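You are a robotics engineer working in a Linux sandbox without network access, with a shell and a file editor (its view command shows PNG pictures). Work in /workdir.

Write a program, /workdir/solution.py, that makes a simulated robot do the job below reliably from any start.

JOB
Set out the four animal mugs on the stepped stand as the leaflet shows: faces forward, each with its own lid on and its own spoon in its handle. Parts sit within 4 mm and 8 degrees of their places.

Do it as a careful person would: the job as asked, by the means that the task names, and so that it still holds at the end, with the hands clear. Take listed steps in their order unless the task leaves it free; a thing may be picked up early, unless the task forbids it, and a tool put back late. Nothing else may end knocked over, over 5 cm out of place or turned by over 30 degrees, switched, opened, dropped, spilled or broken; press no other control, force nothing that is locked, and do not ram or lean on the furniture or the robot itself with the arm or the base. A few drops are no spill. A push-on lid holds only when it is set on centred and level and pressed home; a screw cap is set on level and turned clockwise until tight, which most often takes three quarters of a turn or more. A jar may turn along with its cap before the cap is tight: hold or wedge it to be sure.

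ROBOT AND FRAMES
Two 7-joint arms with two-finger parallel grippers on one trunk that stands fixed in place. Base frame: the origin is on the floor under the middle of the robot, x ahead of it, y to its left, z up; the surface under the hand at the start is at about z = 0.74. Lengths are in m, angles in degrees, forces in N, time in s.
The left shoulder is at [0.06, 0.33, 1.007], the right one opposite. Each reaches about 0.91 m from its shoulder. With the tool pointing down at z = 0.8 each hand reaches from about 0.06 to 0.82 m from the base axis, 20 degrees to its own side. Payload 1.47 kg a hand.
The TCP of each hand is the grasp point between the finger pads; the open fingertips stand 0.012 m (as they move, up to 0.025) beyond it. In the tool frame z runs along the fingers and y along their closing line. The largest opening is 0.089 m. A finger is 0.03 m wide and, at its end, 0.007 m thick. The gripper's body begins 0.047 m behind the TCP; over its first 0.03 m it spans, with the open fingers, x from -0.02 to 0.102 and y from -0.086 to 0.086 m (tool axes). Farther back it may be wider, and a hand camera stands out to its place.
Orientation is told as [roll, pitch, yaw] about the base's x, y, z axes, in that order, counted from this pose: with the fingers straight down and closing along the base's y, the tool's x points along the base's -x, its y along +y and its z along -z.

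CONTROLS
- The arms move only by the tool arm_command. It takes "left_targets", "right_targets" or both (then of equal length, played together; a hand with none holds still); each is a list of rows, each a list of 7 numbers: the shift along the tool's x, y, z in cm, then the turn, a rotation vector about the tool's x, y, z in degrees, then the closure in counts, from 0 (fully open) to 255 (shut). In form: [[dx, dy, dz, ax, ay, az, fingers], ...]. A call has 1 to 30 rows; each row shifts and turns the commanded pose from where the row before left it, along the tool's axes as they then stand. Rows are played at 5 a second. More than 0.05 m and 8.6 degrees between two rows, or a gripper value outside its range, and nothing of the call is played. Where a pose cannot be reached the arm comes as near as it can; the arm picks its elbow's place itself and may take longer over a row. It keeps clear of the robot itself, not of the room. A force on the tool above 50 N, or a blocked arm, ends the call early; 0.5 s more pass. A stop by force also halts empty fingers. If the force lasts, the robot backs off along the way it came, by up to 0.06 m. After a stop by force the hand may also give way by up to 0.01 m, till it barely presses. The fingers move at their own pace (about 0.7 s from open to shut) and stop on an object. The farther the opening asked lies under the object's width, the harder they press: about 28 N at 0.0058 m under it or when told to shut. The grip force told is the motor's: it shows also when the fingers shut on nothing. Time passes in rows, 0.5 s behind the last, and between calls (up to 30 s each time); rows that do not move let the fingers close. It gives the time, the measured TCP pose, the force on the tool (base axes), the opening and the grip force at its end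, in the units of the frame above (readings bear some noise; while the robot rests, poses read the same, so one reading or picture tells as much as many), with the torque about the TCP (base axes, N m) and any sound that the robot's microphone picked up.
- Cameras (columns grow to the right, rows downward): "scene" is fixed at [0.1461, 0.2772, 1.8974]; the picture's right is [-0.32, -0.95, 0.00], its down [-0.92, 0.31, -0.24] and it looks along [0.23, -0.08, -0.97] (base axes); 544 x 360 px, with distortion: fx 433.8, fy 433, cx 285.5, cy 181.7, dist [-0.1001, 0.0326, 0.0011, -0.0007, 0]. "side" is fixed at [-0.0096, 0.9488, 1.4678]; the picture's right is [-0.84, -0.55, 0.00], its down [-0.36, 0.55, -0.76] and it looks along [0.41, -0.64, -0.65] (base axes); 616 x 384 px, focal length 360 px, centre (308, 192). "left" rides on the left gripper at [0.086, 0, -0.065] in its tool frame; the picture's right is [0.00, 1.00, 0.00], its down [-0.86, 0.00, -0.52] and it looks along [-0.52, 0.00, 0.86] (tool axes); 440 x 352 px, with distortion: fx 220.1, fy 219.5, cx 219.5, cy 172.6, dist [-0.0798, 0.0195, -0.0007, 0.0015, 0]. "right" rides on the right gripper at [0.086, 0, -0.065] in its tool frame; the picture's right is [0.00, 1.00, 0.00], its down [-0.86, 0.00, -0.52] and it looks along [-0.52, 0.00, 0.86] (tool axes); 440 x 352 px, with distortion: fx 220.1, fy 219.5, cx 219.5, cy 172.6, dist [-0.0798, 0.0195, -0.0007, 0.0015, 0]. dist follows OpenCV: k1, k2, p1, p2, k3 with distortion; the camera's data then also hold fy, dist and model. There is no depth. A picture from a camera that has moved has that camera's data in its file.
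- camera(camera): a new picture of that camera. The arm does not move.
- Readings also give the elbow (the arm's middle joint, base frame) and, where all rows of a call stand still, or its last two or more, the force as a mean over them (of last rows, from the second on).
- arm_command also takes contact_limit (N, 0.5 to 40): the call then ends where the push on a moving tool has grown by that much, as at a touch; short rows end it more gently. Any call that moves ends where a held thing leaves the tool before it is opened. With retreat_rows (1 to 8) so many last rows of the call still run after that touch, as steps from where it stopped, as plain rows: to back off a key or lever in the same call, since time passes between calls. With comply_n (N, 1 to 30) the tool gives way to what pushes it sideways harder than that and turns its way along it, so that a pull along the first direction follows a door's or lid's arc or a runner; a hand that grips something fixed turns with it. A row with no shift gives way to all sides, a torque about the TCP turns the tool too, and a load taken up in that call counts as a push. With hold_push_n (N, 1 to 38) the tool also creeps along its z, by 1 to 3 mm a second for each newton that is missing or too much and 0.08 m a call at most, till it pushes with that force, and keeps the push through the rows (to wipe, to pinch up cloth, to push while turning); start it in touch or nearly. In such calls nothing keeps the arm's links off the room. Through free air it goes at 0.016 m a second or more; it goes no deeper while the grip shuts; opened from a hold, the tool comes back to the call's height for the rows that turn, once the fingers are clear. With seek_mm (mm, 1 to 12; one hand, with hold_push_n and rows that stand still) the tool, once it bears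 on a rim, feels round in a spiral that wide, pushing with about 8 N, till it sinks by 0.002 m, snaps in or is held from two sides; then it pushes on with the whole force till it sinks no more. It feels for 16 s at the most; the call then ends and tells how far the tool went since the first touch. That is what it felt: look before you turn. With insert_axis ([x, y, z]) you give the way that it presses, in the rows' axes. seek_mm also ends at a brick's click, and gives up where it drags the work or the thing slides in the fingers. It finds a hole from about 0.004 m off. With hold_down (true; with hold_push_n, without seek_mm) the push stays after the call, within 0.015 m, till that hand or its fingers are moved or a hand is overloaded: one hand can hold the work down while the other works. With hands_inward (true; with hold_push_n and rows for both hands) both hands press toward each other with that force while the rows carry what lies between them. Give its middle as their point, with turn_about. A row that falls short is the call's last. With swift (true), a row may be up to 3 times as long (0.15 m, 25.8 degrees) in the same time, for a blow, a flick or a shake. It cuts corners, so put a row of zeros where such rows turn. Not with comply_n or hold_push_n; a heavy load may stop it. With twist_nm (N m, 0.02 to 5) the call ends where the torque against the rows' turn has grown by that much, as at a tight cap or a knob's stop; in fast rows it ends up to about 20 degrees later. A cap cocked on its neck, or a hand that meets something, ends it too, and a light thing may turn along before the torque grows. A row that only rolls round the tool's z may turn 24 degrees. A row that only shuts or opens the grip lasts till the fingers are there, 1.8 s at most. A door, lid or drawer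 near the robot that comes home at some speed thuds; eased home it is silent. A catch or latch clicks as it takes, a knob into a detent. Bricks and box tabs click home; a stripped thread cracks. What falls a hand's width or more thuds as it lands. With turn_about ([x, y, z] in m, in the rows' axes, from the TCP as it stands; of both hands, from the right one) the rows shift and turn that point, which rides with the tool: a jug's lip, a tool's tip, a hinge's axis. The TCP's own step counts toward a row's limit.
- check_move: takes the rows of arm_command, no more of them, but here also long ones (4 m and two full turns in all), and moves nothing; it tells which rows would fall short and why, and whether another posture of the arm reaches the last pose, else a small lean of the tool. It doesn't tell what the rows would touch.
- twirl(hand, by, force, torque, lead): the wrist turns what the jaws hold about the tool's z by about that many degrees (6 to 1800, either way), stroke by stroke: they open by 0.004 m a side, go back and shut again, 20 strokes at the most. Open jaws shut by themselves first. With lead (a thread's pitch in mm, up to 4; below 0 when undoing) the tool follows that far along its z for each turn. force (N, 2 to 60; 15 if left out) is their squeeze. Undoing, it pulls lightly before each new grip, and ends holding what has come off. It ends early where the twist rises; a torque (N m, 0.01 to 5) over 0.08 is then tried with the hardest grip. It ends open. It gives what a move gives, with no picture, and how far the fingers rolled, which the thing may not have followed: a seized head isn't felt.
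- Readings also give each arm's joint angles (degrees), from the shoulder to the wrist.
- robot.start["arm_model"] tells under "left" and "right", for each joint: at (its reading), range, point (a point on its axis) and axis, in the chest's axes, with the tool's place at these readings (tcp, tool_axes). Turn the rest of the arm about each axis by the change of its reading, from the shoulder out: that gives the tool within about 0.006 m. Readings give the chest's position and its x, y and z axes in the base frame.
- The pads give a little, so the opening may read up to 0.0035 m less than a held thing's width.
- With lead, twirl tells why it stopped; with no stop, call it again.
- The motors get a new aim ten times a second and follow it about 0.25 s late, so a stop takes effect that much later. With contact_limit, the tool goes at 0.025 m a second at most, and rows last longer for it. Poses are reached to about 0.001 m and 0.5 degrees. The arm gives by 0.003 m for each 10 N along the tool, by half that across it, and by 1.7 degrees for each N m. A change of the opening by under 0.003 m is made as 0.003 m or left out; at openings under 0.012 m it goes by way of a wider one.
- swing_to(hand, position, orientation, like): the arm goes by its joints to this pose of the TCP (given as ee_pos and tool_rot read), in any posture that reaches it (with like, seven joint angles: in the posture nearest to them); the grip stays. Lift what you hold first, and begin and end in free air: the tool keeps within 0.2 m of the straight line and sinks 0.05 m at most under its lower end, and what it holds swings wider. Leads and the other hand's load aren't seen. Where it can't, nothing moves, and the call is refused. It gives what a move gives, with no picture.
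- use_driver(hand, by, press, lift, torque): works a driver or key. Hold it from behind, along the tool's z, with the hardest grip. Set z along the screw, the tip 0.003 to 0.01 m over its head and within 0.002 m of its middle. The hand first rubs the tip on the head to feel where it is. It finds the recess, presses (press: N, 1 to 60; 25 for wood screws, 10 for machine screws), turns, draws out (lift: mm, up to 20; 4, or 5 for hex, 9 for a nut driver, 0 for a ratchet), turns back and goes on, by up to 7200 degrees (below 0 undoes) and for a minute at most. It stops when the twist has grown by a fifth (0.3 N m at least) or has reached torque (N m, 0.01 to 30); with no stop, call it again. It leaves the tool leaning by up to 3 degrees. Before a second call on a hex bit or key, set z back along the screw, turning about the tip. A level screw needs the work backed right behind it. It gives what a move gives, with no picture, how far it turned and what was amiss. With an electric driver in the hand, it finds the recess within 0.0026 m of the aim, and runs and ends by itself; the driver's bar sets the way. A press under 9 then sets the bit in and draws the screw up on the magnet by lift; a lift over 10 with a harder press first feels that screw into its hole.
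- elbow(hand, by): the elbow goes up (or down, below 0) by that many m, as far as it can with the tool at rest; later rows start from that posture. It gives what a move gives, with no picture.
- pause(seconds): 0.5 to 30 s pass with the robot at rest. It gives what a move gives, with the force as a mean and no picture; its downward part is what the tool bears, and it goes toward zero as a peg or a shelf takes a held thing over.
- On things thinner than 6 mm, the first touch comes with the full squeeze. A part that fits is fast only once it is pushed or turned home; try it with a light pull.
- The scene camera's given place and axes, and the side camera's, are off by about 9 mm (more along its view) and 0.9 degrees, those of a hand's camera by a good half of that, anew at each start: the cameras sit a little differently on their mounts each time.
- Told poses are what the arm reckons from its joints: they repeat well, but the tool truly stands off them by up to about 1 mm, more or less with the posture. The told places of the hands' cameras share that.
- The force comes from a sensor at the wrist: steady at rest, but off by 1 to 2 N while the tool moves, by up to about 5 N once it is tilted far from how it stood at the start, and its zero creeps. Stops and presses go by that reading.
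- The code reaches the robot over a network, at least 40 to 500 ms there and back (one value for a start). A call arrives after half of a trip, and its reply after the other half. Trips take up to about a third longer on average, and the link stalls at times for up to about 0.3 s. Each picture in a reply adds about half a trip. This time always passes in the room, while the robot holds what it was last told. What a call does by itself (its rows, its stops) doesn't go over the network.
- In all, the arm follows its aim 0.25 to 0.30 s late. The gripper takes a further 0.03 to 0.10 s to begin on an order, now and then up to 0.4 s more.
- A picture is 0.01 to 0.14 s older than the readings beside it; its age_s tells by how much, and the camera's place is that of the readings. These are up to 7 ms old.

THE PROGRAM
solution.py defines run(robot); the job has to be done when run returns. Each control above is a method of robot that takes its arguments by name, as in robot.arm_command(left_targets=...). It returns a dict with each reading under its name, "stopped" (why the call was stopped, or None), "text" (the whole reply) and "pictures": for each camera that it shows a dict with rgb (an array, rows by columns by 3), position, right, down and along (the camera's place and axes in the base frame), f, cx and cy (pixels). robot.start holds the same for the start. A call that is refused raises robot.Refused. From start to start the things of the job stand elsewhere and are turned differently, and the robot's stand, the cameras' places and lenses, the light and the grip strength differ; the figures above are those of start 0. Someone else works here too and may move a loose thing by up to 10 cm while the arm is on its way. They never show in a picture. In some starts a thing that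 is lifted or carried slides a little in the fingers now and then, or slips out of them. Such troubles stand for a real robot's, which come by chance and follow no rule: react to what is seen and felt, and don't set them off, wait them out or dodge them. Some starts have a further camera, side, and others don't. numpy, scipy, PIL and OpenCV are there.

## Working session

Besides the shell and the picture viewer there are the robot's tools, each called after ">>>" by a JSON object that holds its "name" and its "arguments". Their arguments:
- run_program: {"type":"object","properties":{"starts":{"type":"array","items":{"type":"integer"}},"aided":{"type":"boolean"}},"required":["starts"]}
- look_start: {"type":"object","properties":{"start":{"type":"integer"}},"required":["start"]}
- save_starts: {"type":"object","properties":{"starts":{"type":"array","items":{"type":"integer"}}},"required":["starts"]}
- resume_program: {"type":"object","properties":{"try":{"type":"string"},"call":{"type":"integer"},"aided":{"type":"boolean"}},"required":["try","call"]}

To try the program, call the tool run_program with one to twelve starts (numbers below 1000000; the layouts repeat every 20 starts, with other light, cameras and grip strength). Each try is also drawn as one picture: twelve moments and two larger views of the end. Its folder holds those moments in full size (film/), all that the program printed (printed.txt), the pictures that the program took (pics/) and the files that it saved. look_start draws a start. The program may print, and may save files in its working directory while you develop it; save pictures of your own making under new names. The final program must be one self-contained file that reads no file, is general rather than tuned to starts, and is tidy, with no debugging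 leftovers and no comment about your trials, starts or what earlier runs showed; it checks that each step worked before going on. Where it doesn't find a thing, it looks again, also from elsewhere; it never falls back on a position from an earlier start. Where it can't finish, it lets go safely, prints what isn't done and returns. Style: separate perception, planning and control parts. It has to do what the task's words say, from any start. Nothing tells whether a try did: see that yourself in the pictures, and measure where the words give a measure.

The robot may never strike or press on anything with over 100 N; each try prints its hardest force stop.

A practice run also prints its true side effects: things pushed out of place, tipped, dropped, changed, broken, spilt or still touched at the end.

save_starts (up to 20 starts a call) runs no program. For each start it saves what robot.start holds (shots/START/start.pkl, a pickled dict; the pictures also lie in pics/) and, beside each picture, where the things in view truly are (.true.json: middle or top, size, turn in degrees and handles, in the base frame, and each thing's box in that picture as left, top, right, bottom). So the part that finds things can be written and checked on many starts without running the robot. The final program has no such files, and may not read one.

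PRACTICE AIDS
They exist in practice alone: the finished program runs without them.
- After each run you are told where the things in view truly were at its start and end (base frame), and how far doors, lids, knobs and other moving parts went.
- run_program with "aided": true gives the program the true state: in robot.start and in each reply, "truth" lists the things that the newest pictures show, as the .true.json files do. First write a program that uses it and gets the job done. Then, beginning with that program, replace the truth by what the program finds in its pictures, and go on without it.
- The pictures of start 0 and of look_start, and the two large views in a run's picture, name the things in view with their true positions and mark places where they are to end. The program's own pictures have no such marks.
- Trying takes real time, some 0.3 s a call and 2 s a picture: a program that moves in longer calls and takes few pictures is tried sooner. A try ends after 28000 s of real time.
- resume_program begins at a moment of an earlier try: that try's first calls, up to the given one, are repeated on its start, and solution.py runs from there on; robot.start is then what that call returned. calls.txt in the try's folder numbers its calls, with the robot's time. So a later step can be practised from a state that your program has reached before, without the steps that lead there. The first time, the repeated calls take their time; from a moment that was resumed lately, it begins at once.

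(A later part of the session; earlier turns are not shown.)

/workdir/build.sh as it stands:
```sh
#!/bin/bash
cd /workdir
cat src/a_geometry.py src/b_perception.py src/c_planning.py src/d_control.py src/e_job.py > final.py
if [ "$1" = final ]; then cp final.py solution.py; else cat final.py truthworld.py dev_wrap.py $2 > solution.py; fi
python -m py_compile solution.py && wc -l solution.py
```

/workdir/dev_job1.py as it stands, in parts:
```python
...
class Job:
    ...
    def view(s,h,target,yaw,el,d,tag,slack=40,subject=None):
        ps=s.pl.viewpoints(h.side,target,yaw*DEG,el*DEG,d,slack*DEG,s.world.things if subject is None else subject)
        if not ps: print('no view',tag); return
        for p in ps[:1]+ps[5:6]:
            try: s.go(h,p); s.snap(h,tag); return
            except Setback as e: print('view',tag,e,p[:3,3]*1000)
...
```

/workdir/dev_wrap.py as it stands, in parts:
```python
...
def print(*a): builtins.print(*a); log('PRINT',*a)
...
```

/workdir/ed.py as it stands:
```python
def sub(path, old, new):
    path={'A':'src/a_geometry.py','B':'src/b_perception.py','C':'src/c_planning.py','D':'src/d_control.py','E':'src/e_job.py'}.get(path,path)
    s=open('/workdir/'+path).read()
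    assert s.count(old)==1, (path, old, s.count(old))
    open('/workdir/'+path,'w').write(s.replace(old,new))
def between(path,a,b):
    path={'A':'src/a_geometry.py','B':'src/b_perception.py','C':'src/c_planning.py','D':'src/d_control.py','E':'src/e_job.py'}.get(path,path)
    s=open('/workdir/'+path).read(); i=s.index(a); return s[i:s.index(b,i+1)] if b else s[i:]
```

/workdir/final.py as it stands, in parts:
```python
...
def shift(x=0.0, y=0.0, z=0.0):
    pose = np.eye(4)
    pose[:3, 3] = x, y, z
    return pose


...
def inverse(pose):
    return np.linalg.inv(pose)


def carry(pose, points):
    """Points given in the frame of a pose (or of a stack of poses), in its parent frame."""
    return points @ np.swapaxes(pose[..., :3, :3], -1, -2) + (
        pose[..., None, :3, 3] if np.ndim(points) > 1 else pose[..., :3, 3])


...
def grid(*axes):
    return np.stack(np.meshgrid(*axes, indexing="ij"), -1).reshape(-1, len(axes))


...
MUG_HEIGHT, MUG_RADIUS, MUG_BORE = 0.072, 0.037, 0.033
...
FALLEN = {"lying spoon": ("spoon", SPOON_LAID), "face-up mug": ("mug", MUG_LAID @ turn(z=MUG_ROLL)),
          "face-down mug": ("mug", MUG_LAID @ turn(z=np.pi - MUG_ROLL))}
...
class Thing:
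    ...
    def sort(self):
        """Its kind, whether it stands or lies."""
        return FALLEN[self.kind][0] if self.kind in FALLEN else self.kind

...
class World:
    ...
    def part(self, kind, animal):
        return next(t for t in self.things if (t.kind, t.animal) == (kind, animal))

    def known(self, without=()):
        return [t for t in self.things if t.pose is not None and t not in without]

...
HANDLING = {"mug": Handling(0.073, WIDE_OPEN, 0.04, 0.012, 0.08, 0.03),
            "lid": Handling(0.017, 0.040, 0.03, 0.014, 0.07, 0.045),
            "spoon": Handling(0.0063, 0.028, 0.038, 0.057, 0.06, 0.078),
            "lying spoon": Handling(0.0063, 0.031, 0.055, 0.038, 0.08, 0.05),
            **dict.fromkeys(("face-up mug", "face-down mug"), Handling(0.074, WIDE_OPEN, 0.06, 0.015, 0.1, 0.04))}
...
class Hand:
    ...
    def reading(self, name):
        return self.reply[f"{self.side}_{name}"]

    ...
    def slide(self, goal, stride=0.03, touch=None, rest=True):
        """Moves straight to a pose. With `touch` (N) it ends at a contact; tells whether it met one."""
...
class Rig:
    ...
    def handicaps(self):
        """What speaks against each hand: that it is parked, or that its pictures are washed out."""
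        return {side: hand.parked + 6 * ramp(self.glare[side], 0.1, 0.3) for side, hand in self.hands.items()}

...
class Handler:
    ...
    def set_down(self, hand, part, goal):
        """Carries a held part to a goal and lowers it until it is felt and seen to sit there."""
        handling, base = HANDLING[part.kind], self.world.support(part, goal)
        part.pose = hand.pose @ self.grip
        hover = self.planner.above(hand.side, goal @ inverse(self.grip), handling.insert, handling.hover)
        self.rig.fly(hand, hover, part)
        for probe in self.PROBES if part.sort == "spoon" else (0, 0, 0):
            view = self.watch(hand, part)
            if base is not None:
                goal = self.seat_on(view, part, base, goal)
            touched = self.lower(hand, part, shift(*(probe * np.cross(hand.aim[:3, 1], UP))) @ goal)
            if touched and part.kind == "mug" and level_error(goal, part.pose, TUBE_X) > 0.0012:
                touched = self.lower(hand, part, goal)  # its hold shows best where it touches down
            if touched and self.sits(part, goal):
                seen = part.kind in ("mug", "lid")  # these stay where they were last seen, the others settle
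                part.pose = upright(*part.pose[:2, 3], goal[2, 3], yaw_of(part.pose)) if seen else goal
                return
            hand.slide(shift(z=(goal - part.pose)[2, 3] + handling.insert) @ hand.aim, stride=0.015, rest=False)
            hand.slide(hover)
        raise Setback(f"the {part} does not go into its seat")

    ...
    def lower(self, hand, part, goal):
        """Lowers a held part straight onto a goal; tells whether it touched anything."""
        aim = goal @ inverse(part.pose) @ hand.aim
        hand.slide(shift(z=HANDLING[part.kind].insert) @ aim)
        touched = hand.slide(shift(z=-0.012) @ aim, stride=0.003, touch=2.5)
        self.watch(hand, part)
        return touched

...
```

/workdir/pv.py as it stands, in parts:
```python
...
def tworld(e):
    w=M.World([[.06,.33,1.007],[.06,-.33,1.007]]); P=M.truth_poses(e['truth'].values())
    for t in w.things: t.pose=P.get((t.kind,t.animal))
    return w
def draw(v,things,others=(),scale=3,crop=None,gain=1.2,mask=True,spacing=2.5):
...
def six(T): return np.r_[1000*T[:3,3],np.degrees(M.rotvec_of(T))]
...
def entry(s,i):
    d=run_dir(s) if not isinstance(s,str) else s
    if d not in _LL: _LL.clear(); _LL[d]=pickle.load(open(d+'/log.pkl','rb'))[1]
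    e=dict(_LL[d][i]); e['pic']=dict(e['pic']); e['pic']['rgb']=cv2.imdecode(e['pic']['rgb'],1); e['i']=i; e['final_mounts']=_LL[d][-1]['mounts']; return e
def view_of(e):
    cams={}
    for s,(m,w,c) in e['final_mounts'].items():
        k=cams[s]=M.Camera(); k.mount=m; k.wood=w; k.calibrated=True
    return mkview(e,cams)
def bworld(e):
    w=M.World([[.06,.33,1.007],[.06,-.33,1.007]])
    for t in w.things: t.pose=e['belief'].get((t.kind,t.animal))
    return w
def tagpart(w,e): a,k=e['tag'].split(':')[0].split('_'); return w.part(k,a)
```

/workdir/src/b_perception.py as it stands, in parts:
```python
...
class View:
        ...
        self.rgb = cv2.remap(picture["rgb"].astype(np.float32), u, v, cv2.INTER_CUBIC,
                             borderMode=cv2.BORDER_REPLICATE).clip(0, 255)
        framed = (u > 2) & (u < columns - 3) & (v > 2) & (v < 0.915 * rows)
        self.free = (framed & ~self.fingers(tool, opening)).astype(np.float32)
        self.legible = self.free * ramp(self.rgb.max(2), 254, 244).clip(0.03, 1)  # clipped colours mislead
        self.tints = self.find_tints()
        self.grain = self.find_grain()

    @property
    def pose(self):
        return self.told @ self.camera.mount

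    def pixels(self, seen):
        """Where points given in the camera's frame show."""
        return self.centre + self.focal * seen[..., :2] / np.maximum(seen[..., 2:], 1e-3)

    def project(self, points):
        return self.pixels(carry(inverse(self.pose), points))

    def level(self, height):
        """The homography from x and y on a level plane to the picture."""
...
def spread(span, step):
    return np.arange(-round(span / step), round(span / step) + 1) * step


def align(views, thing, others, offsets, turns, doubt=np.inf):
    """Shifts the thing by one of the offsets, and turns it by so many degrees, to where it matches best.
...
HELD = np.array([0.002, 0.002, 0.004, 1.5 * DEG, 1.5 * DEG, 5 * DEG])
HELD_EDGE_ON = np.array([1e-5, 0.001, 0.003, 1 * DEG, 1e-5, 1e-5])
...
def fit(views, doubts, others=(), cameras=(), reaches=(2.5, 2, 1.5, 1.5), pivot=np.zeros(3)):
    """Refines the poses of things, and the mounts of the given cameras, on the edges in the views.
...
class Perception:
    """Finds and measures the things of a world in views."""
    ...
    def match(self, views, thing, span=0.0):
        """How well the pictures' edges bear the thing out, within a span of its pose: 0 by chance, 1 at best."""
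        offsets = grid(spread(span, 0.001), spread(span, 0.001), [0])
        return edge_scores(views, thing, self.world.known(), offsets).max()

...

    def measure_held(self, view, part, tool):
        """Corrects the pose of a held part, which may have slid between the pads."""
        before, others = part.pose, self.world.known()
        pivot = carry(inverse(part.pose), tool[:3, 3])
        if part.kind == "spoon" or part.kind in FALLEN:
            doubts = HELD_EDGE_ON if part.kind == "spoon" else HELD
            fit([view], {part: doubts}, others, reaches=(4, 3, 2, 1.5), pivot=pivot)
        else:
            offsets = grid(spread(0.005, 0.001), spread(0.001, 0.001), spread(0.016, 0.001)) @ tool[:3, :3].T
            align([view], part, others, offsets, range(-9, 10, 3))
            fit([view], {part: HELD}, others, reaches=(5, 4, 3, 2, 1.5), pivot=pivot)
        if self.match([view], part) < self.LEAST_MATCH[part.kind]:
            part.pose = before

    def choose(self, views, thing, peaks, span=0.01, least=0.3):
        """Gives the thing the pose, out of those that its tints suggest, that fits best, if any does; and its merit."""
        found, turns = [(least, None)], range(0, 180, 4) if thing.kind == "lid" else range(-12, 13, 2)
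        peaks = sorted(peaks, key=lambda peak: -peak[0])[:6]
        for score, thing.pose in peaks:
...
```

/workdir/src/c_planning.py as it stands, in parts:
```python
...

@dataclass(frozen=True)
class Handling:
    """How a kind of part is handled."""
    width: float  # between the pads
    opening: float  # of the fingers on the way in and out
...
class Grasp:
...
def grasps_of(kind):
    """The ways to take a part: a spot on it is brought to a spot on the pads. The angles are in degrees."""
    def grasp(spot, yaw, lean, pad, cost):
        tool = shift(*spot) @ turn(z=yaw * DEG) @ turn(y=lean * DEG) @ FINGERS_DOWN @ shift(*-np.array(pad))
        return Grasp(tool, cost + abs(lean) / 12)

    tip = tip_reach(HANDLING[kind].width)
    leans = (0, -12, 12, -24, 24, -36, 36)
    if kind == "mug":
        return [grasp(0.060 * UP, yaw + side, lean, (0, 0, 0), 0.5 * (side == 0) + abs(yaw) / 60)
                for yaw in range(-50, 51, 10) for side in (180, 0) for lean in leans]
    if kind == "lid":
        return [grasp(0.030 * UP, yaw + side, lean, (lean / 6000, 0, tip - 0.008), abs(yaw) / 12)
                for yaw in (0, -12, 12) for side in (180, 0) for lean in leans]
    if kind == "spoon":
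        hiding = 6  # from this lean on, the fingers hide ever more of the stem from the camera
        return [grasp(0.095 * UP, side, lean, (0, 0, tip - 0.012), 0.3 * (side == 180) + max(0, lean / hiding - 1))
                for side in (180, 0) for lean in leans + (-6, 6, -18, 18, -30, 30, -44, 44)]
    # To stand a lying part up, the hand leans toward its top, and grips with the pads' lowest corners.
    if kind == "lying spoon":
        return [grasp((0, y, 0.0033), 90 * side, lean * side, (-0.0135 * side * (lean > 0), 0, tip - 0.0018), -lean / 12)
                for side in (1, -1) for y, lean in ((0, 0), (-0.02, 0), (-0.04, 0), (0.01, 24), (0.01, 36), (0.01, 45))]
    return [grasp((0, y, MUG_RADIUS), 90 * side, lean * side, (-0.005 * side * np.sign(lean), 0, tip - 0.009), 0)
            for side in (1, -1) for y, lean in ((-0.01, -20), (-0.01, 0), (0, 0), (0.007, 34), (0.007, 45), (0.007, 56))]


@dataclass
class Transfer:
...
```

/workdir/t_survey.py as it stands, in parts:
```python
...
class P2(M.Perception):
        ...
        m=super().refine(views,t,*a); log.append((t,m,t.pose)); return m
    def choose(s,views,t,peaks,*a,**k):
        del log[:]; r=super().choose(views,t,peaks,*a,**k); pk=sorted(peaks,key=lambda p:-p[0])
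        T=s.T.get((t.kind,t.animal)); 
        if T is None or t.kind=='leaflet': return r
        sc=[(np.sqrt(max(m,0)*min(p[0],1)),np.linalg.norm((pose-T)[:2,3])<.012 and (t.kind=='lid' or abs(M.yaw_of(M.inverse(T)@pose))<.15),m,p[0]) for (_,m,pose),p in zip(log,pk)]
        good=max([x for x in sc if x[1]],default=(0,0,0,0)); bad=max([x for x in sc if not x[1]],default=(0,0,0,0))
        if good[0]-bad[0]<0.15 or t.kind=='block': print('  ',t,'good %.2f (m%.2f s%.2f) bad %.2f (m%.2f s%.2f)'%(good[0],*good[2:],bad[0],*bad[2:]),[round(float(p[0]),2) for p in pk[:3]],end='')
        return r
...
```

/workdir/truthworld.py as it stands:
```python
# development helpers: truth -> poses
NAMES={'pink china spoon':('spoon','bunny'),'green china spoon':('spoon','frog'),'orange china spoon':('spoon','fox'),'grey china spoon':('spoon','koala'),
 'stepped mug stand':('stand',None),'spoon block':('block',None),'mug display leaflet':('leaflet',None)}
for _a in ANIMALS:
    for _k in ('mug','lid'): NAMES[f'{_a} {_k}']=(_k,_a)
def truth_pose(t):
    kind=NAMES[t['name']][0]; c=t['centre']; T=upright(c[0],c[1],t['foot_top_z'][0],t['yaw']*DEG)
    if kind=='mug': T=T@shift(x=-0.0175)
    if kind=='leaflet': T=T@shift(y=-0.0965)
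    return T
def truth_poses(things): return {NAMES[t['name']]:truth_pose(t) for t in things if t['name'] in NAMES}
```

```bash
cd /workdir; cat odd.py; cat t_hc.py | head -50; ls
```

```text
import sys,re,glob
import numpy as np
def nums(l,key):
    m=re.search(key+r'\[([^\]]*)\]',l); return np.array(m.group(1).split(),float) if m else None
for d in sorted(sum([glob.glob('runs/'+p+'*') for p in sys.argv[1:]],[])):
    print('==',d); last=None
    for l in open(d+'/dev.txt'):
        l=l.rstrip(); show=False
        if re.search('FAIL|STOP|SETBACK|FIND|NOVIEW|REFUSED|RELAY|Traceback|Error|still missing: \\[.+\\]',l): show=True
        if 'shows' in l and 'review' in l: continue
        e=nums(l,'err'); dd=nums(l,' d')
        if e is not None and l.startswith('  n'):
            yaw=abs((e[3]+90)%180-90) if 'lid' in l else abs(e[3])
            if np.hypot(e[0],e[1])>(3.6 if 'spoon' in l else 2.6) or yaw>(4 if 'lid' in l else 3) or abs(e[2])>5: show=True
        if ' held ' in l and dd is not None and (np.abs(dd[:3]).max()>12 or np.abs(dd[3:]).max()>8): show=True
        if ' marks ' in l:
            v=eval(l[l.index('['):])
            if not v or 0.4<np.mean(v)<0.75: show=True
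        if l.startswith('TRUE'):
            bad=[]
            for t in l[5:].split(' | '):
                e=nums(t,' ')
                if np.linalg.norm(e[:3])>2.4 or abs(e[3])>3: bad.append(t)
            print('  TRUE worst:',bad); continue
        if l.startswith('survey'):
            g=[float(x) for x in re.findall(r"': ([\d.]+)",l)]
            if max(g)>0.03: print('  glare',g)
        if l.startswith('PRINT') and ('Not in' in l or 'Cannot' in l or 'Cannot' in l): show=True
        key=re.sub(r'n\d+ p\d+','',l)
        if show and key!=last: print(re.sub(r'\s+',' ',l)[:190]); last=key
from pv import *
import sys
out=[]
for d in sorted(glob.glob('runs/024*')+glob.glob('runs/023*'))[int(sys.argv[1])::2]:
    n=len(pickle.load(open(d+'/log.pkl','rb'))[1])
    for i in range(18,n-1):
        e=entry(d,i); tag=e['tag']
        if ':' not in tag or 'find_again' in tag: continue
        w=bworld(entry(d,i+1)); tw=tworld(e); part=tagpart(w,e); mug=w.part('mug',part.animal); tm=tw.part('mug',part.animal)
        if part.kind!='mug' and not('verify' in tag or 'watch' in tag): continue
        if mug.pose is None or M.apart(mug.pose,tm.pose)[0]>.003 or M.apart(mug.pose,tm.pose)[1]>.05: continue
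        v=view_of(e); P=M.Perception(w); row=[]; keep=mug.pose
        for a in (0,10,17,-17,30,90):
            mug.pose=keep@M.turn(z=a*M.DEG)
            h=M.Thing('handle',mug.animal,mug.pose)
            row.append((len(M.outline(v,h,w.known())[0]),P.match([v],h,0.002)))
        out.append((d,i,part.kind+':'+tag.split(':')[1],mug.animal,np.array(row)))
pickle.dump(out,open(f'hc{sys.argv[1]}.pkl','wb'))
__pycache__
acc.pkl
anom.py
build.sh
close.pkl
d1.npy
d2.npy
data.py
dbg.pkl
dev_drop.py
dev_job1.py
dev_redo.py
dev_tip.py
dev_wrap.py
dots.npy
ed.py
explore_base.py
final.py
fing.py
fit_lid.py
fit_mug.py
fit_stand.py
hc0.pkl
hc1.pkl
kin.py
logs.py
mount0.npy
mounts.pkl
mounts_ref.pkl
obst.py
odd.py
old
pics
pv.py
runs
s1.txt
s2.txt
shape.json
shape_state.pkl
sheet.py
shots
solution.py
src
start0
t1.py
t_acc.py
t_acc2.py
t_aim.py
t_base.py
t_cal.py
t_close.py
t_det.py
t_diff.py
t_diff2.py
t_dots.py
t_dots2.py
t_drop.py
t_hc.py
t_hd.py
t_hd2.py
t_ls.py
t_lv.py
t_ly.py
t_moved.py
t_nb.py
t_p.py
t_plan.py
t_push.py
t_reg.py
t_rev.py
t_rg.py
t_route.py
t_s0.py
t_shape.py
t_slide.py
t_sp.py
t_sp2.py
t_sp3.py
t_stage.py
t_survey.py
t_tab.py
t_tint.py
t_tr.py
t_v.py
t_v2.py
t_v3.py
t_v4.py
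t_v5.py
t_vis.py
t_x.py
truth.py
truthworld.py
v
vis0.py
```

```bash
cd /workdir; cp -r src old/src_v6; python - <<'EOF'
from ed import *
sub('B', between('B','    def measure_held(','    def choose('), '''    def measure_held(self, view, part, tool):
        """Corrects the pose of a held part, which may have slid between the pads, a mug as far as their ends."""
        before, others = part.pose, self.world.known()
        for slid in (0, 0.024) if part.kind == "mug" else (0,):
            part.pose = shift(*(slid * tool[:3, 2])) @ before
            pivot = carry(inverse(part.pose), tool[:3, 3])
            if part.kind == "spoon" or part.kind in FALLEN:
                doubts = HELD_EDGE_ON if part.kind == "spoon" else HELD
                fit([view], {part: doubts}, others, reaches=(4, 3, 2, 1.5), pivot=pivot)
            else:
                offsets = grid(spread(0.005, 0.001), spread(0.001, 0.001), spread(0.016, 0.001)) @ tool[:3, :3].T
                align([view], part, others, offsets, range(-9, 10, 3))
                fit([view], {part: HELD}, others, reaches=(5, 4, 3, 2, 1.5), pivot=pivot)
            if self.match([view], part) > self.LEAST_MATCH[part.kind]:
                return
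        part.pose = before

''')
sub('E','''        hand.slide(shift(z=HANDLING[part.kind].insert) @ aim)
        touched = hand.slide(shift(z=-0.012) @ aim, stride=0.003, touch=2.5)
''','''        touched = (hand.slide(shift(z=HANDLING[part.kind].insert) @ aim, stride=0.005, touch=4)
                   or hand.slide(shift(z=-0.012) @ aim, stride=0.003, touch=2.5))
''')
EOF
cat > t_x.py <<'EOF'
from pv import *
e=entry(344,25); v=view_of(e); w=bworld(e); tw=tworld(e); part=tagpart(w,e); P=M.Perception(w)
b=part.pose.copy(); t=time.time()
P.measure_held(v,part,v.tool); print(time.time()-t, six(M.inverse(b)@part.pose), P.match([v],part), six(M.inverse(tw.part('mug','bunny').pose)@part.pose), e['read']['left_grip_width'])
cv2.imwrite('v/x.png',draw(v,[part],w.known(),scale=2))
EOF
export OMP_NUM_THREADS=1 OPENBLAS_NUM_THREADS=1; python t_x.py
cat runs/02[2-7]*/dev.txt | grep -E " held [a-z]+ (mug|lid) " | python -c "
import sys,re,numpy as np
R={'mug':[],'lid':[]}
for l in sys.stdin:
    k=l.split()[4]; m=float(re.search(r' m(-?[\d.]+)',l).group(1)); d=np.array(re.search(r' d\[([^\]]*)\]',l).group(1).split(),float)
    R[k].append([m,*d])
for k,r in R.items():
    r=np.array(r); print(k,len(r),'low m',np.sort(r[:,0])[:12],'dz',np.sort(r[:,3])[:25])
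"
```

```text
0.7324361801147461 [ -4.14  -2.18 -26.46  -0.1   -0.45  -1.28] 0.49562957140269936 [ 0.57 -0.1   0.73 -0.02 -0.63  0.36] 0.0732
mug 442 low m [-0.01  0.07  0.42  0.44  0.45  0.46  0.47  0.47  0.48  0.49  0.49  0.49] dz [-8.7 -7.2 -7.2 -5.4 -5.  -4.5 -4.2 -4.1 -4.  -3.9 -3.7 -3.5 -3.2 -3.1
 -2.8 -2.8 -2.7 -2.7 -2.7 -2.4 -2.4 -2.3 -2.2 -2.2 -2.1]
lid 410 low m [0.36 0.38 0.38 0.39 0.39 0.4  0.41 0.41 0.42 0.42 0.43 0.43] dz [-5.  -4.3 -3.9 -2.6 -2.6 -2.5 -2.5 -2.4 -2.4 -2.3 -1.9 -1.9 -1.5 -1.5
 -1.4 -1.2 -1.1 -1.1 -1.1 -1.1 -1.  -1.  -1.  -1.  -0.9]
```

```bash
cd /workdir; python - <<'EOF'
from ed import *
sub('E','''            hand.slide(shift(z=(goal - part.pose)[2, 3] + handling.insert) @ hand.aim, stride=0.015, rest=False)
''','''            rise = max(0.003, (goal - part.pose)[2, 3] + handling.insert)
            hand.slide(shift(z=rise) @ hand.aim, stride=0.015, rest=False)
''')
EOF
grep -n "" runs/027*start344/dev.txt | awk 'NR>170' | cut -c1-200 | grep -v "shows.*ok.*review" | tail -120
```

```text
171:  n440 p98 measure stand ok m0.76 d[-0.2 -0.3  0. ] err[ 0.6  1.6  0.  -0.5]
172:  n440 p98 base bunny mug d[ 0.3 -1.   0. ] err[ 0.9  0.6  0.  -0.6]
173:  n444 p99 held bunny spoon m0.01 d[-0.  0.  0. -0. -0. -0.] togoal[ 0.1  0.6  0.3 -0.1  0.2 -0.1] err[-0.3  0.9  0.4  0.3]
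174:  n453 p101 shows bunny mug ok m0.30 g0.84 err[-0.2  1.2  0.   0.4]
175:  n453 p101 shows bunny spoon ok m0.25 g0.90 err[0.3 1.3 0.  0.4]
176:  n453 p101 measure stand ok m0.76 d[-0.3 -0.4  0. ] err[ 0.3  1.2  0.  -0.5]
177:  n453 p101 nudge bunny mug d[-0.8 -0.4 -1.1] misfit0.47 err[-1.   0.9  0.  -0.7]
178:  n453 p101 placed bunny spoon togoal[ 0. -0.  0.  0.]
179:  n457 p102 measure block ok m0.42 d[ 0.1 -0.5  0.4] err[ 0.3  0.8 -0.  -0.6]
180:  n457 p102 shows koala spoon ok m0.39 g0.73 err[ 0.4 -1.  -0.  -0.6]
181:koala spoon left grasp[  0.   0. 180.] cost1.1 t 726.1
182:  n471 p105 held koala spoon m0.36 d[-0.  -0.3  1.7 -0.2  0.   0. ] togoal[-0.  -0.1 80.  -0.2 -0.1  0.1] err[ 0.7  0.8  1.1 -0.2]
183:  n471 p105 measure stand ok m0.70 d[ 0.3 -0.2  0. ] err[ 0.6  1.1  0.  -0.5]
184:  n471 p105 base koala mug d[ 0.4 -0.3  0. ] err[ 0.8  0.4  0.  -0.3]
185:  n475 p106 held koala spoon m0.13 d[ 0.  -0.  -0.  -0.1  0.   0. ] togoal[ 0.6 -0.4  1.4 -0.3 -0.1  0.2] err[-0.2  1.2  1.5  0.9]
186:  n483 p108 shows koala mug ok m0.36 g0.88 err[-0.2  1.   0.   0.7]
187:  n483 p108 shows koala spoon ok m0.36 g0.90 err[-0.8  1.3  0.   0.7]
188:  n483 p108 measure stand ok m0.72 d[ 0.1 -0.1  0. ] err[ 0.7  1.   0.  -0.5]
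189:  n483 p108 nudge koala mug d[-0.4 -0.1 -0.8] misfit0.32 err[-0.6  0.9  0.  -0.1]
190:  n483 p108 placed koala spoon togoal[ 0.  0.  0. -0.]
191:  n486 p109 measure block ok m0.42 d[ 0.1 -0.8  0.4] err[ 0.7  1.  -0.  -0.1]
192:  n486 p109 shows fox spoon ok m0.55 g0.85 err[ 0.4 -1.  -0.  -0.1]
193:fox spoon left grasp[0. 0. 0.] cost0.6 t 765.2
194:  n501 p112 held fox spoon m0.44 d[ 0.   1.   0.6  0.2 -0.   0. ] togoal[ 0.9  1.5 78.9  0.2 -0.2  0. ] err[0.9 1.4 0.9 0.1]
195:  n501 p112 measure stand ok m0.75 d[0.2 0.6 0. ] err[ 0.9  1.5  0.  -0.5]
196:  n501 p112 base fox mug d[-0.2 -0.2  0. ] err[0.5 1.3 0.  0.1]
197:  n505 p113 held fox spoon m0.07 d[-0.  0.  0.  0.  0.  0.] togoal[-0.8 -0.7 -1.7 -0.1  0.1  0. ] err[ 0.3  1.3 -1.7  0.1]
198:  n514 p115 shows fox mug ok m0.37 g0.53 err[0.4 2.  0.  1.1]
199:  n514 p115 shows fox spoon ok m0.41 g0.58 err[0.9 3.  0.  0.1]
200:  n514 p115 measure stand ok m0.73 d[ 0.  -0.3  0. ] err[ 0.9  1.3  0.  -0.5]
201:  n514 p115 nudge fox mug d[-0.8 -0.2 -3.1] misfit1.39 err[-0.4  1.8  0.  -2. ]
202:  n514 p115 placed fox spoon togoal[ 0. -0.  0.  0.]
211:  n521 p117 shows koala lid FAIL m0.24 g0.99 err[0.3 0.4 0.  0.6] review
214:  n521 p117 shows frog spoon FAIL m0.08 g0.58 err[-0.2 -0.8  0.  -1.9] review
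219:  n525 p118 shows fox mug ok m0.37 g0.51 err[-0.4  1.8  0.  -2. ]
220:  n525 p118 shows fox spoon ok m0.41 g0.64 err[-0.  -0.7  0.  -3. ]
221:fox spoon left grasp[0. 0. 0.] cost1.1 t 830.4
222:  n540 p121 held fox spoon m0.33 d[ 0.  -0.6  0.8 -0.2 -0.   0. ] togoal[315.7 159.   42.6  -0.    0.1  22.8] err[0.  1.3 0.7 0.8]
223:  n540 p121 measure block ok m0.54 d[-0.2 -0.2 -0. ] err[ 0.8  1.7 -0.  -0.1]
224:  n544 p122 held fox spoon m0.21 d[ 0.  -0.1  0.1 -0.  -0.   0. ] togoal[315.1 159.4 -34.8  -0.    0.1  22.8] err[-0.6  0.9  1.3  0.8]
225:  n552 p123 measure block ok m0.38 d[-0.1 -1.  -0.5] err[ 0.7  0.7 -0.  -0.6]
226:  n552 p123 shows fox spoon ok m0.48 g0.66 err[ 2.3 -1.1  1.   0.4] TILT3
227:  n552 p123 placed fox spoon togoal[315.7 158.3 -36.   22.4]
228:fox lid left grasp[  0.   0. 180.] cost0.5 t 877.4
229:  n558 p124 measure stand ok m0.72 d[-0.4 -0.7  0. ] err[ 0.5  0.5  0.  -0.5]
230:  n558 p124 measure fox lid ok m0.47 d[ 0.3 -0.6  0. ] err[-0.4  0.9  0.   0.3]
231:  n561 p125 measure stand ok m0.79 d[-0.1 -0.   0. ] err[ 0.4  0.5  0.  -0.5]
232:  n561 p125 measure fox lid ok m0.48 d[-0.  -0.3  0. ] err[-0.4  0.6  0.   0.3]
233:  n568 p126 held fox lid m0.54 d[-0.1  0.   0.6 -0.1 -0.9 -0. ] togoal[494.8 -77.1 -43.3  -0.7  -1.  -76. ] err[-0.6 -0.2  0.8 -0. ]
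234:  n572 p127 held fox lid m0.62 d[ 0.3  0.   0.3  0.   0.2 -0. ] togoal[495.  -76.5 -87.7   0.4   0.2 -76. ] err[-1.2  0.1  1.3 -0. ]
235:  n580 p128 measure fox lid ok m0.57 d[-0.6  0.5 -0.1] err[-1.8  0.7  0.  -0.1]
236:  n584 p129 measure fox lid ok m0.58 d[0.3 0.1 0.5] err[-1.5  0.7  0.   0.4]
237:  n584 p129 placed fox lid togoal[495.5 -76.1 -89.  -75.6]
238:fox mug left grasp[  0.   0. 140.] cost1.2 t 924.6
239:  n588 p130 measure stand ok m0.77 d[-0.2  0.2  0. ] err[ 0.2  0.7  0.  -0.5]
240:  n588 p130 measure fox mug ok m0.58 d[ 0.7 -0.6  0.1] err[-0.2 -0.1  0.   0. ]
241:  n591 p131 measure stand ok m0.77 d[-0.5  0.   0. ] err[-0.3  0.7  0.  -0.5]
242:  n591 p131 measure fox mug ok m0.62 d[-0.5  0.1  0.2] err[-0.7 -0.1  0.   0.2]
243:  n596 p132 held fox mug m0.62 d[0.  0.3 0.  0.4 0.2 0. ] togoal[ 0.9  0.4 30.1  0.4  0.3 -0.1] err[-0.2  0.3  0.2  0.4]
244:  n596 p132 measure stand ok m0.83 d[ 0.4 -0.5  0. ] err[ 0.1  0.2  0.  -0.5]
245:  n600 p133 held fox mug m0.62 d[-0.1  0.4  0.1  0.2  0.1 -0. ] togoal[ 0.4  0.2  0.7  0.4 -0.1  0.3] err[-0.3  1.   0.7 -0.2]
246:  n604 p134 measure stand ok m0.78 d[0.  0.3 0. ] err[ 0.1  0.5  0.  -0.5]
247:  n604 p134 measure fox mug ok m0.57 d[ 0.  -0.3 -0.2] err[-0.3 -0.2  0.  -0.4]
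248:  n604 p134 placed fox mug togoal[ 0.4 -0.3 -0.   0.1]
249:fox lid left grasp[  0.   0. 180.] cost2.0 t 952.8
250:  n609 p135 measure fox lid ok m0.58 d[-0.2 -0.4 -0. ] err[-1.6  0.4  0.   0.4]
251:  n612 p136 measure fox lid ok m0.59 d[ 0.1 -0.1 -0. ] err[-1.5  0.2  0.   0.4]
252:  n619 p137 held fox lid m0.52 d[ 0.9 -0.2 -0.3 -1.   0.8  0.6] togoal[ 1.4  0.8 44.6 -0.9  0.9  0.5] err[ 0.7  0.1 -0.3  1.1]
253:  n619 p137 measure stand ok m0.71 d[0.2 0.  0. ] err[ 0.4  0.5  0.  -0.5]
254:  n619 p137 measure fox mug ok m0.59 d[0.1 0.4 0. ] err[-0.2  0.2  0.  -0.4]
255:  n623 p138 held fox lid m0.53 d[-0.3  0.6  0.4  0.4 -1.1 -0.5] togoal[-0.6 -0.7  0.5  0.3 -1.  -0.5] err[-0.3  0.1  0.6  0.1]
256:  n631 p139 measure stand ok m0.73 d[-0.  1.  0.] err[ 0.3  1.5  0.  -0.5]
257:  n631 p139 measure fox lid ok m0.48 d[-0.2  0.1 -0.3] err[-0.5  1.2  0.  -0.3]
258:  n631 p139 placed fox lid togoal[-0.7 -1.6 -0.  -0.8]
259:  n635 p140 measure block ok m0.41 d[-0.2 -0.1 -0. ] err[ 0.5  0.6 -0.  -0.6]
260:  n635 p140 shows fox spoon ok m0.48 g0.64 err[ 2.1 -1.2  1.   0.4] TILT3
261:fox spoon left grasp[0. 0. 0.] cost2.6 t 1005.9
262:  n650 p143 held fox spoon m0.40 d[ 0.   0.6  0.3  0.2 -0.   0. ] togoal[-0.6  0.2 78.5  0.1  0.1  0.1] err[2.7 1.4 0.6 0.7] TILT3
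263:  n650 p143 measure stand ok m0.78 d[ 0.6 -0.   0. ] err[ 0.9  1.4  0.  -0.5]
264:  n650 p143 base fox mug d[ 0.5 -0.5  0. ] err[ 0.3  0.6  0.  -0.4]
265:  n654 p144 held fox spoon m0.14 d[ 0.  -0.2  0.  -0.1 -0.   0. ] togoal[ 0.2  0.4 11.1 -0.   0.2  0.1] err[2.1 1.1 0.2 0.7] TILT3
266:  n663 p146 shows fox mug ok m0.38 g0.47 err[0.2 1.3 0.  0.6]
267:  n663 p146 shows fox spoon ok m0.46 g0.61 err[-0.5  2.5  0.   2.6]
268:  n663 p146 measure stand ok m0.73 d[-0.  -0.4  0. ] err[ 0.9  1.1  0.1 -0.5]
269:  n663 p146 nudge fox mug d[ 0.2 -0.4 -1.3] misfit0.45 err[ 0.5  0.9  0.  -0.7]
270:  n663 p146 placed fox spoon togoal[-0.  0. -0. -0.]
279:  n670 p148 shows koala lid FAIL m0.23 g0.99 err[0.3 0.2 0.  0.6] review
282:  n670 p148 shows frog spoon FAIL m0.09 g0.58 err[-0.2 -1.   0.  -1.9] review
287:PRINT All parts are in their places.
288:end n673 p148 t 1067.8 cpu 96
289:TRUE frog mug [ 2.5 -0.6  0.  -2. ] | bunny mug [ 1.3  0.7  0.  -1. ] | koala mug [ 0.5 -1.   0.  -1. ] | fox mug [ 0.4  0.6  0.  -1. ] | frog lid [-0.6  0.7  0.  -1. ] | bunny lid [ 0.5  0.1  0. 
```

```bash
cd /workdir; ./build.sh final >/dev/null; awk 'length>120{print FILENAME": "FNR": "length": "$0}' src/*.py; python - <<'EOF'
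import ast,re,collections
src=open('final.py').read(); t=ast.parse(src)
names=collections.Counter(n.id for n in ast.walk(t) if isinstance(n,ast.Name) and isinstance(n.ctx,ast.Load))
attrs=collections.Counter(n.attr for n in ast.walk(t) if isinstance(n,ast.Attribute) and isinstance(n.ctx,ast.Load))
for n in ast.walk(t):
    if isinstance(n,(ast.FunctionDef,ast.ClassDef)) and not names[n.name] and not attrs[n.name] and not n.name.startswith('__'): print('unused def',n.name)
    if isinstance(n,ast.Name) and isinstance(n.ctx,ast.Store) and not names[n.id] and not attrs[n.id] and n.id!='_': print('unused var',n.id,n.lineno)
    if isinstance(n,ast.Attribute) and isinstance(n.ctx,ast.Store) and not attrs[n.attr]: print('unused attr',n.attr)
    if isinstance(n,ast.alias) and not names[n.asname or n.name]: print('unused import',n.name)
for f in ast.walk(t):
    if isinstance(f,ast.FunctionDef):
        used={n.id for n in ast.walk(f) if isinstance(n,ast.Name) and isinstance(n.ctx,ast.Load)}
        for a in f.args.args:
            if a.arg not in used and a.arg!='self': print('unused arg',f.name,a.arg)
        for n in ast.walk(f):
            if isinstance(n,ast.Name) and isinstance(n.ctx,ast.Store) and n.id not in used and n.id!='_': print('unused local',f.name,n.id)
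EOF
./build.sh
```

```text
src/b_perception.py: 425: 123:                 total += ahead[..., None] * cv2.warpPerspective(np.dstack([view.tints[tint] * weight, weight]), homography,
src/b_perception.py: 426: 121:                                                                 self.size, flags=cv2.INTER_LINEAR | cv2.WARP_INVERSE_MAP)
src/c_planning.py: 137: 121:         return [grasp((0, y, 0.0033), 90 * side, lean * side, (-0.0135 * side * (lean > 0), 0, tip - 0.0018), -lean / 12)
src/c_planning.py: 140: 121:             for side in (1, -1) for y, lean in ((-0.01, -20), (-0.01, 0), (0, 0), (0.007, 34), (0.007, 45), (0.007, 56))]
src/e_job.py: 245: 121:         handicaps = {side: handicap + self.tries[part, side] ** 2 / 2 for side, handicap in self.rig.handicaps().items()}
unused def force
2116 solution.py
```

```bash
cd /workdir; grep -n "\.force" dev_*.py truthworld.py src/*.py; python - <<'EOF'
from ed import *
sub('D','''    @property
    def force(self):
        return np.array(self.reply.get(f"{self.side}_mean force", self.reading("wrist_force")))

''','')
sub('B','''                total += ahead[..., None] * cv2.warpPerspective(np.dstack([view.tints[tint] * weight, weight]), homography,
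                                                                self.size, flags=cv2.INTER_LINEAR | cv2.WARP_INVERSE_MAP)
''','''                weighted = np.dstack([view.tints[tint] * weight, weight])
                total += ahead[..., None] * cv2.warpPerspective(weighted, homography, self.size,
                                                                flags=cv2.INTER_LINEAR | cv2.WARP_INVERSE_MAP)
''')
sub('C',between('C','''    if kind == "lying spoon":
        return [grasp(''','''

@dataclass
class Transfer'''),'''    if kind == "lying spoon":
        holds = ((0, 0), (-0.02, 0), (-0.04, 0), (0.01, 24), (0.01, 36), (0.01, 45))
        return [grasp((0, y, 0.0033), 90 * side, lean * side, (-0.0135 * side * (lean > 0), 0, tip - 0.0018),
                      -lean / 12) for side in (1, -1) for y, lean in holds]
    holds = ((-0.01, -20), (-0.01, 0), (0, 0), (0.007, 34), (0.007, 45), (0.007, 56))
    return [grasp((0, y, MUG_RADIUS), 90 * side, lean * side, (-0.005 * side * np.sign(lean), 0, tip - 0.009), 0)
            for side in (1, -1) for y, lean in holds]
''')
sub('E','''        handicaps = {side: handicap + self.tries[part, side] ** 2 / 2 for side, handicap in self.rig.handicaps().items()}
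''','''        handicaps = {side: cost + self.tries[part, side] ** 2 / 2 for side, cost in self.rig.handicaps().items()}
''')
EOF
awk 'length>120{print FILENAME": "FNR}' src/*.py; sed -n 128,150p src/c_planning.py; ./build.sh
```

```text
dev_job1.py:64:        txt=f"  {w} n{s.r.n} t{h.reply['t']} w{h.width} F{h.force} tilt{t['tilt']} inhand{rel[:3,3]*1000}"
    if kind == "lid":
        return [grasp(0.030 * UP, yaw + side, lean, (lean / 6000, 0, tip - 0.008), abs(yaw) / 12)
                for yaw in (0, -12, 12) for side in (180, 0) for lean in leans]
    if kind == "spoon":
        hiding = 6  # from this lean on, the fingers hide ever more of the stem from the camera
        return [grasp(0.095 * UP, side, lean, (0, 0, tip - 0.012), 0.3 * (side == 180) + max(0, lean / hiding - 1))
                for side in (180, 0) for lean in leans + (-6, 6, -18, 18, -30, 30, -44, 44)]
    # To stand a lying part up, the hand leans toward its top, and grips with the pads' lowest corners.
    if kind == "lying spoon":
        holds = ((0, 0), (-0.02, 0), (-0.04, 0), (0.01, 24), (0.01, 36), (0.01, 45))
        return [grasp((0, y, 0.0033), 90 * side, lean * side, (-0.0135 * side * (lean > 0), 0, tip - 0.0018),
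                      -lean / 12) for side in (1, -1) for y, lean in holds]
    holds = ((-0.01, -20), (-0.01, 0), (0, 0), (0.007, 34), (0.007, 45), (0.007, 56))
    return [grasp((0, y, MUG_RADIUS), 90 * side, lean * side, (-0.005 * side * np.sign(lean), 0, tip - 0.009), 0)
            for side in (1, -1) for y, lean in holds]


@dataclass
class Transfer:
    side: str
    grasp: Grasp
    goal: np.ndarray
    cost: float
2115 solution.py
```

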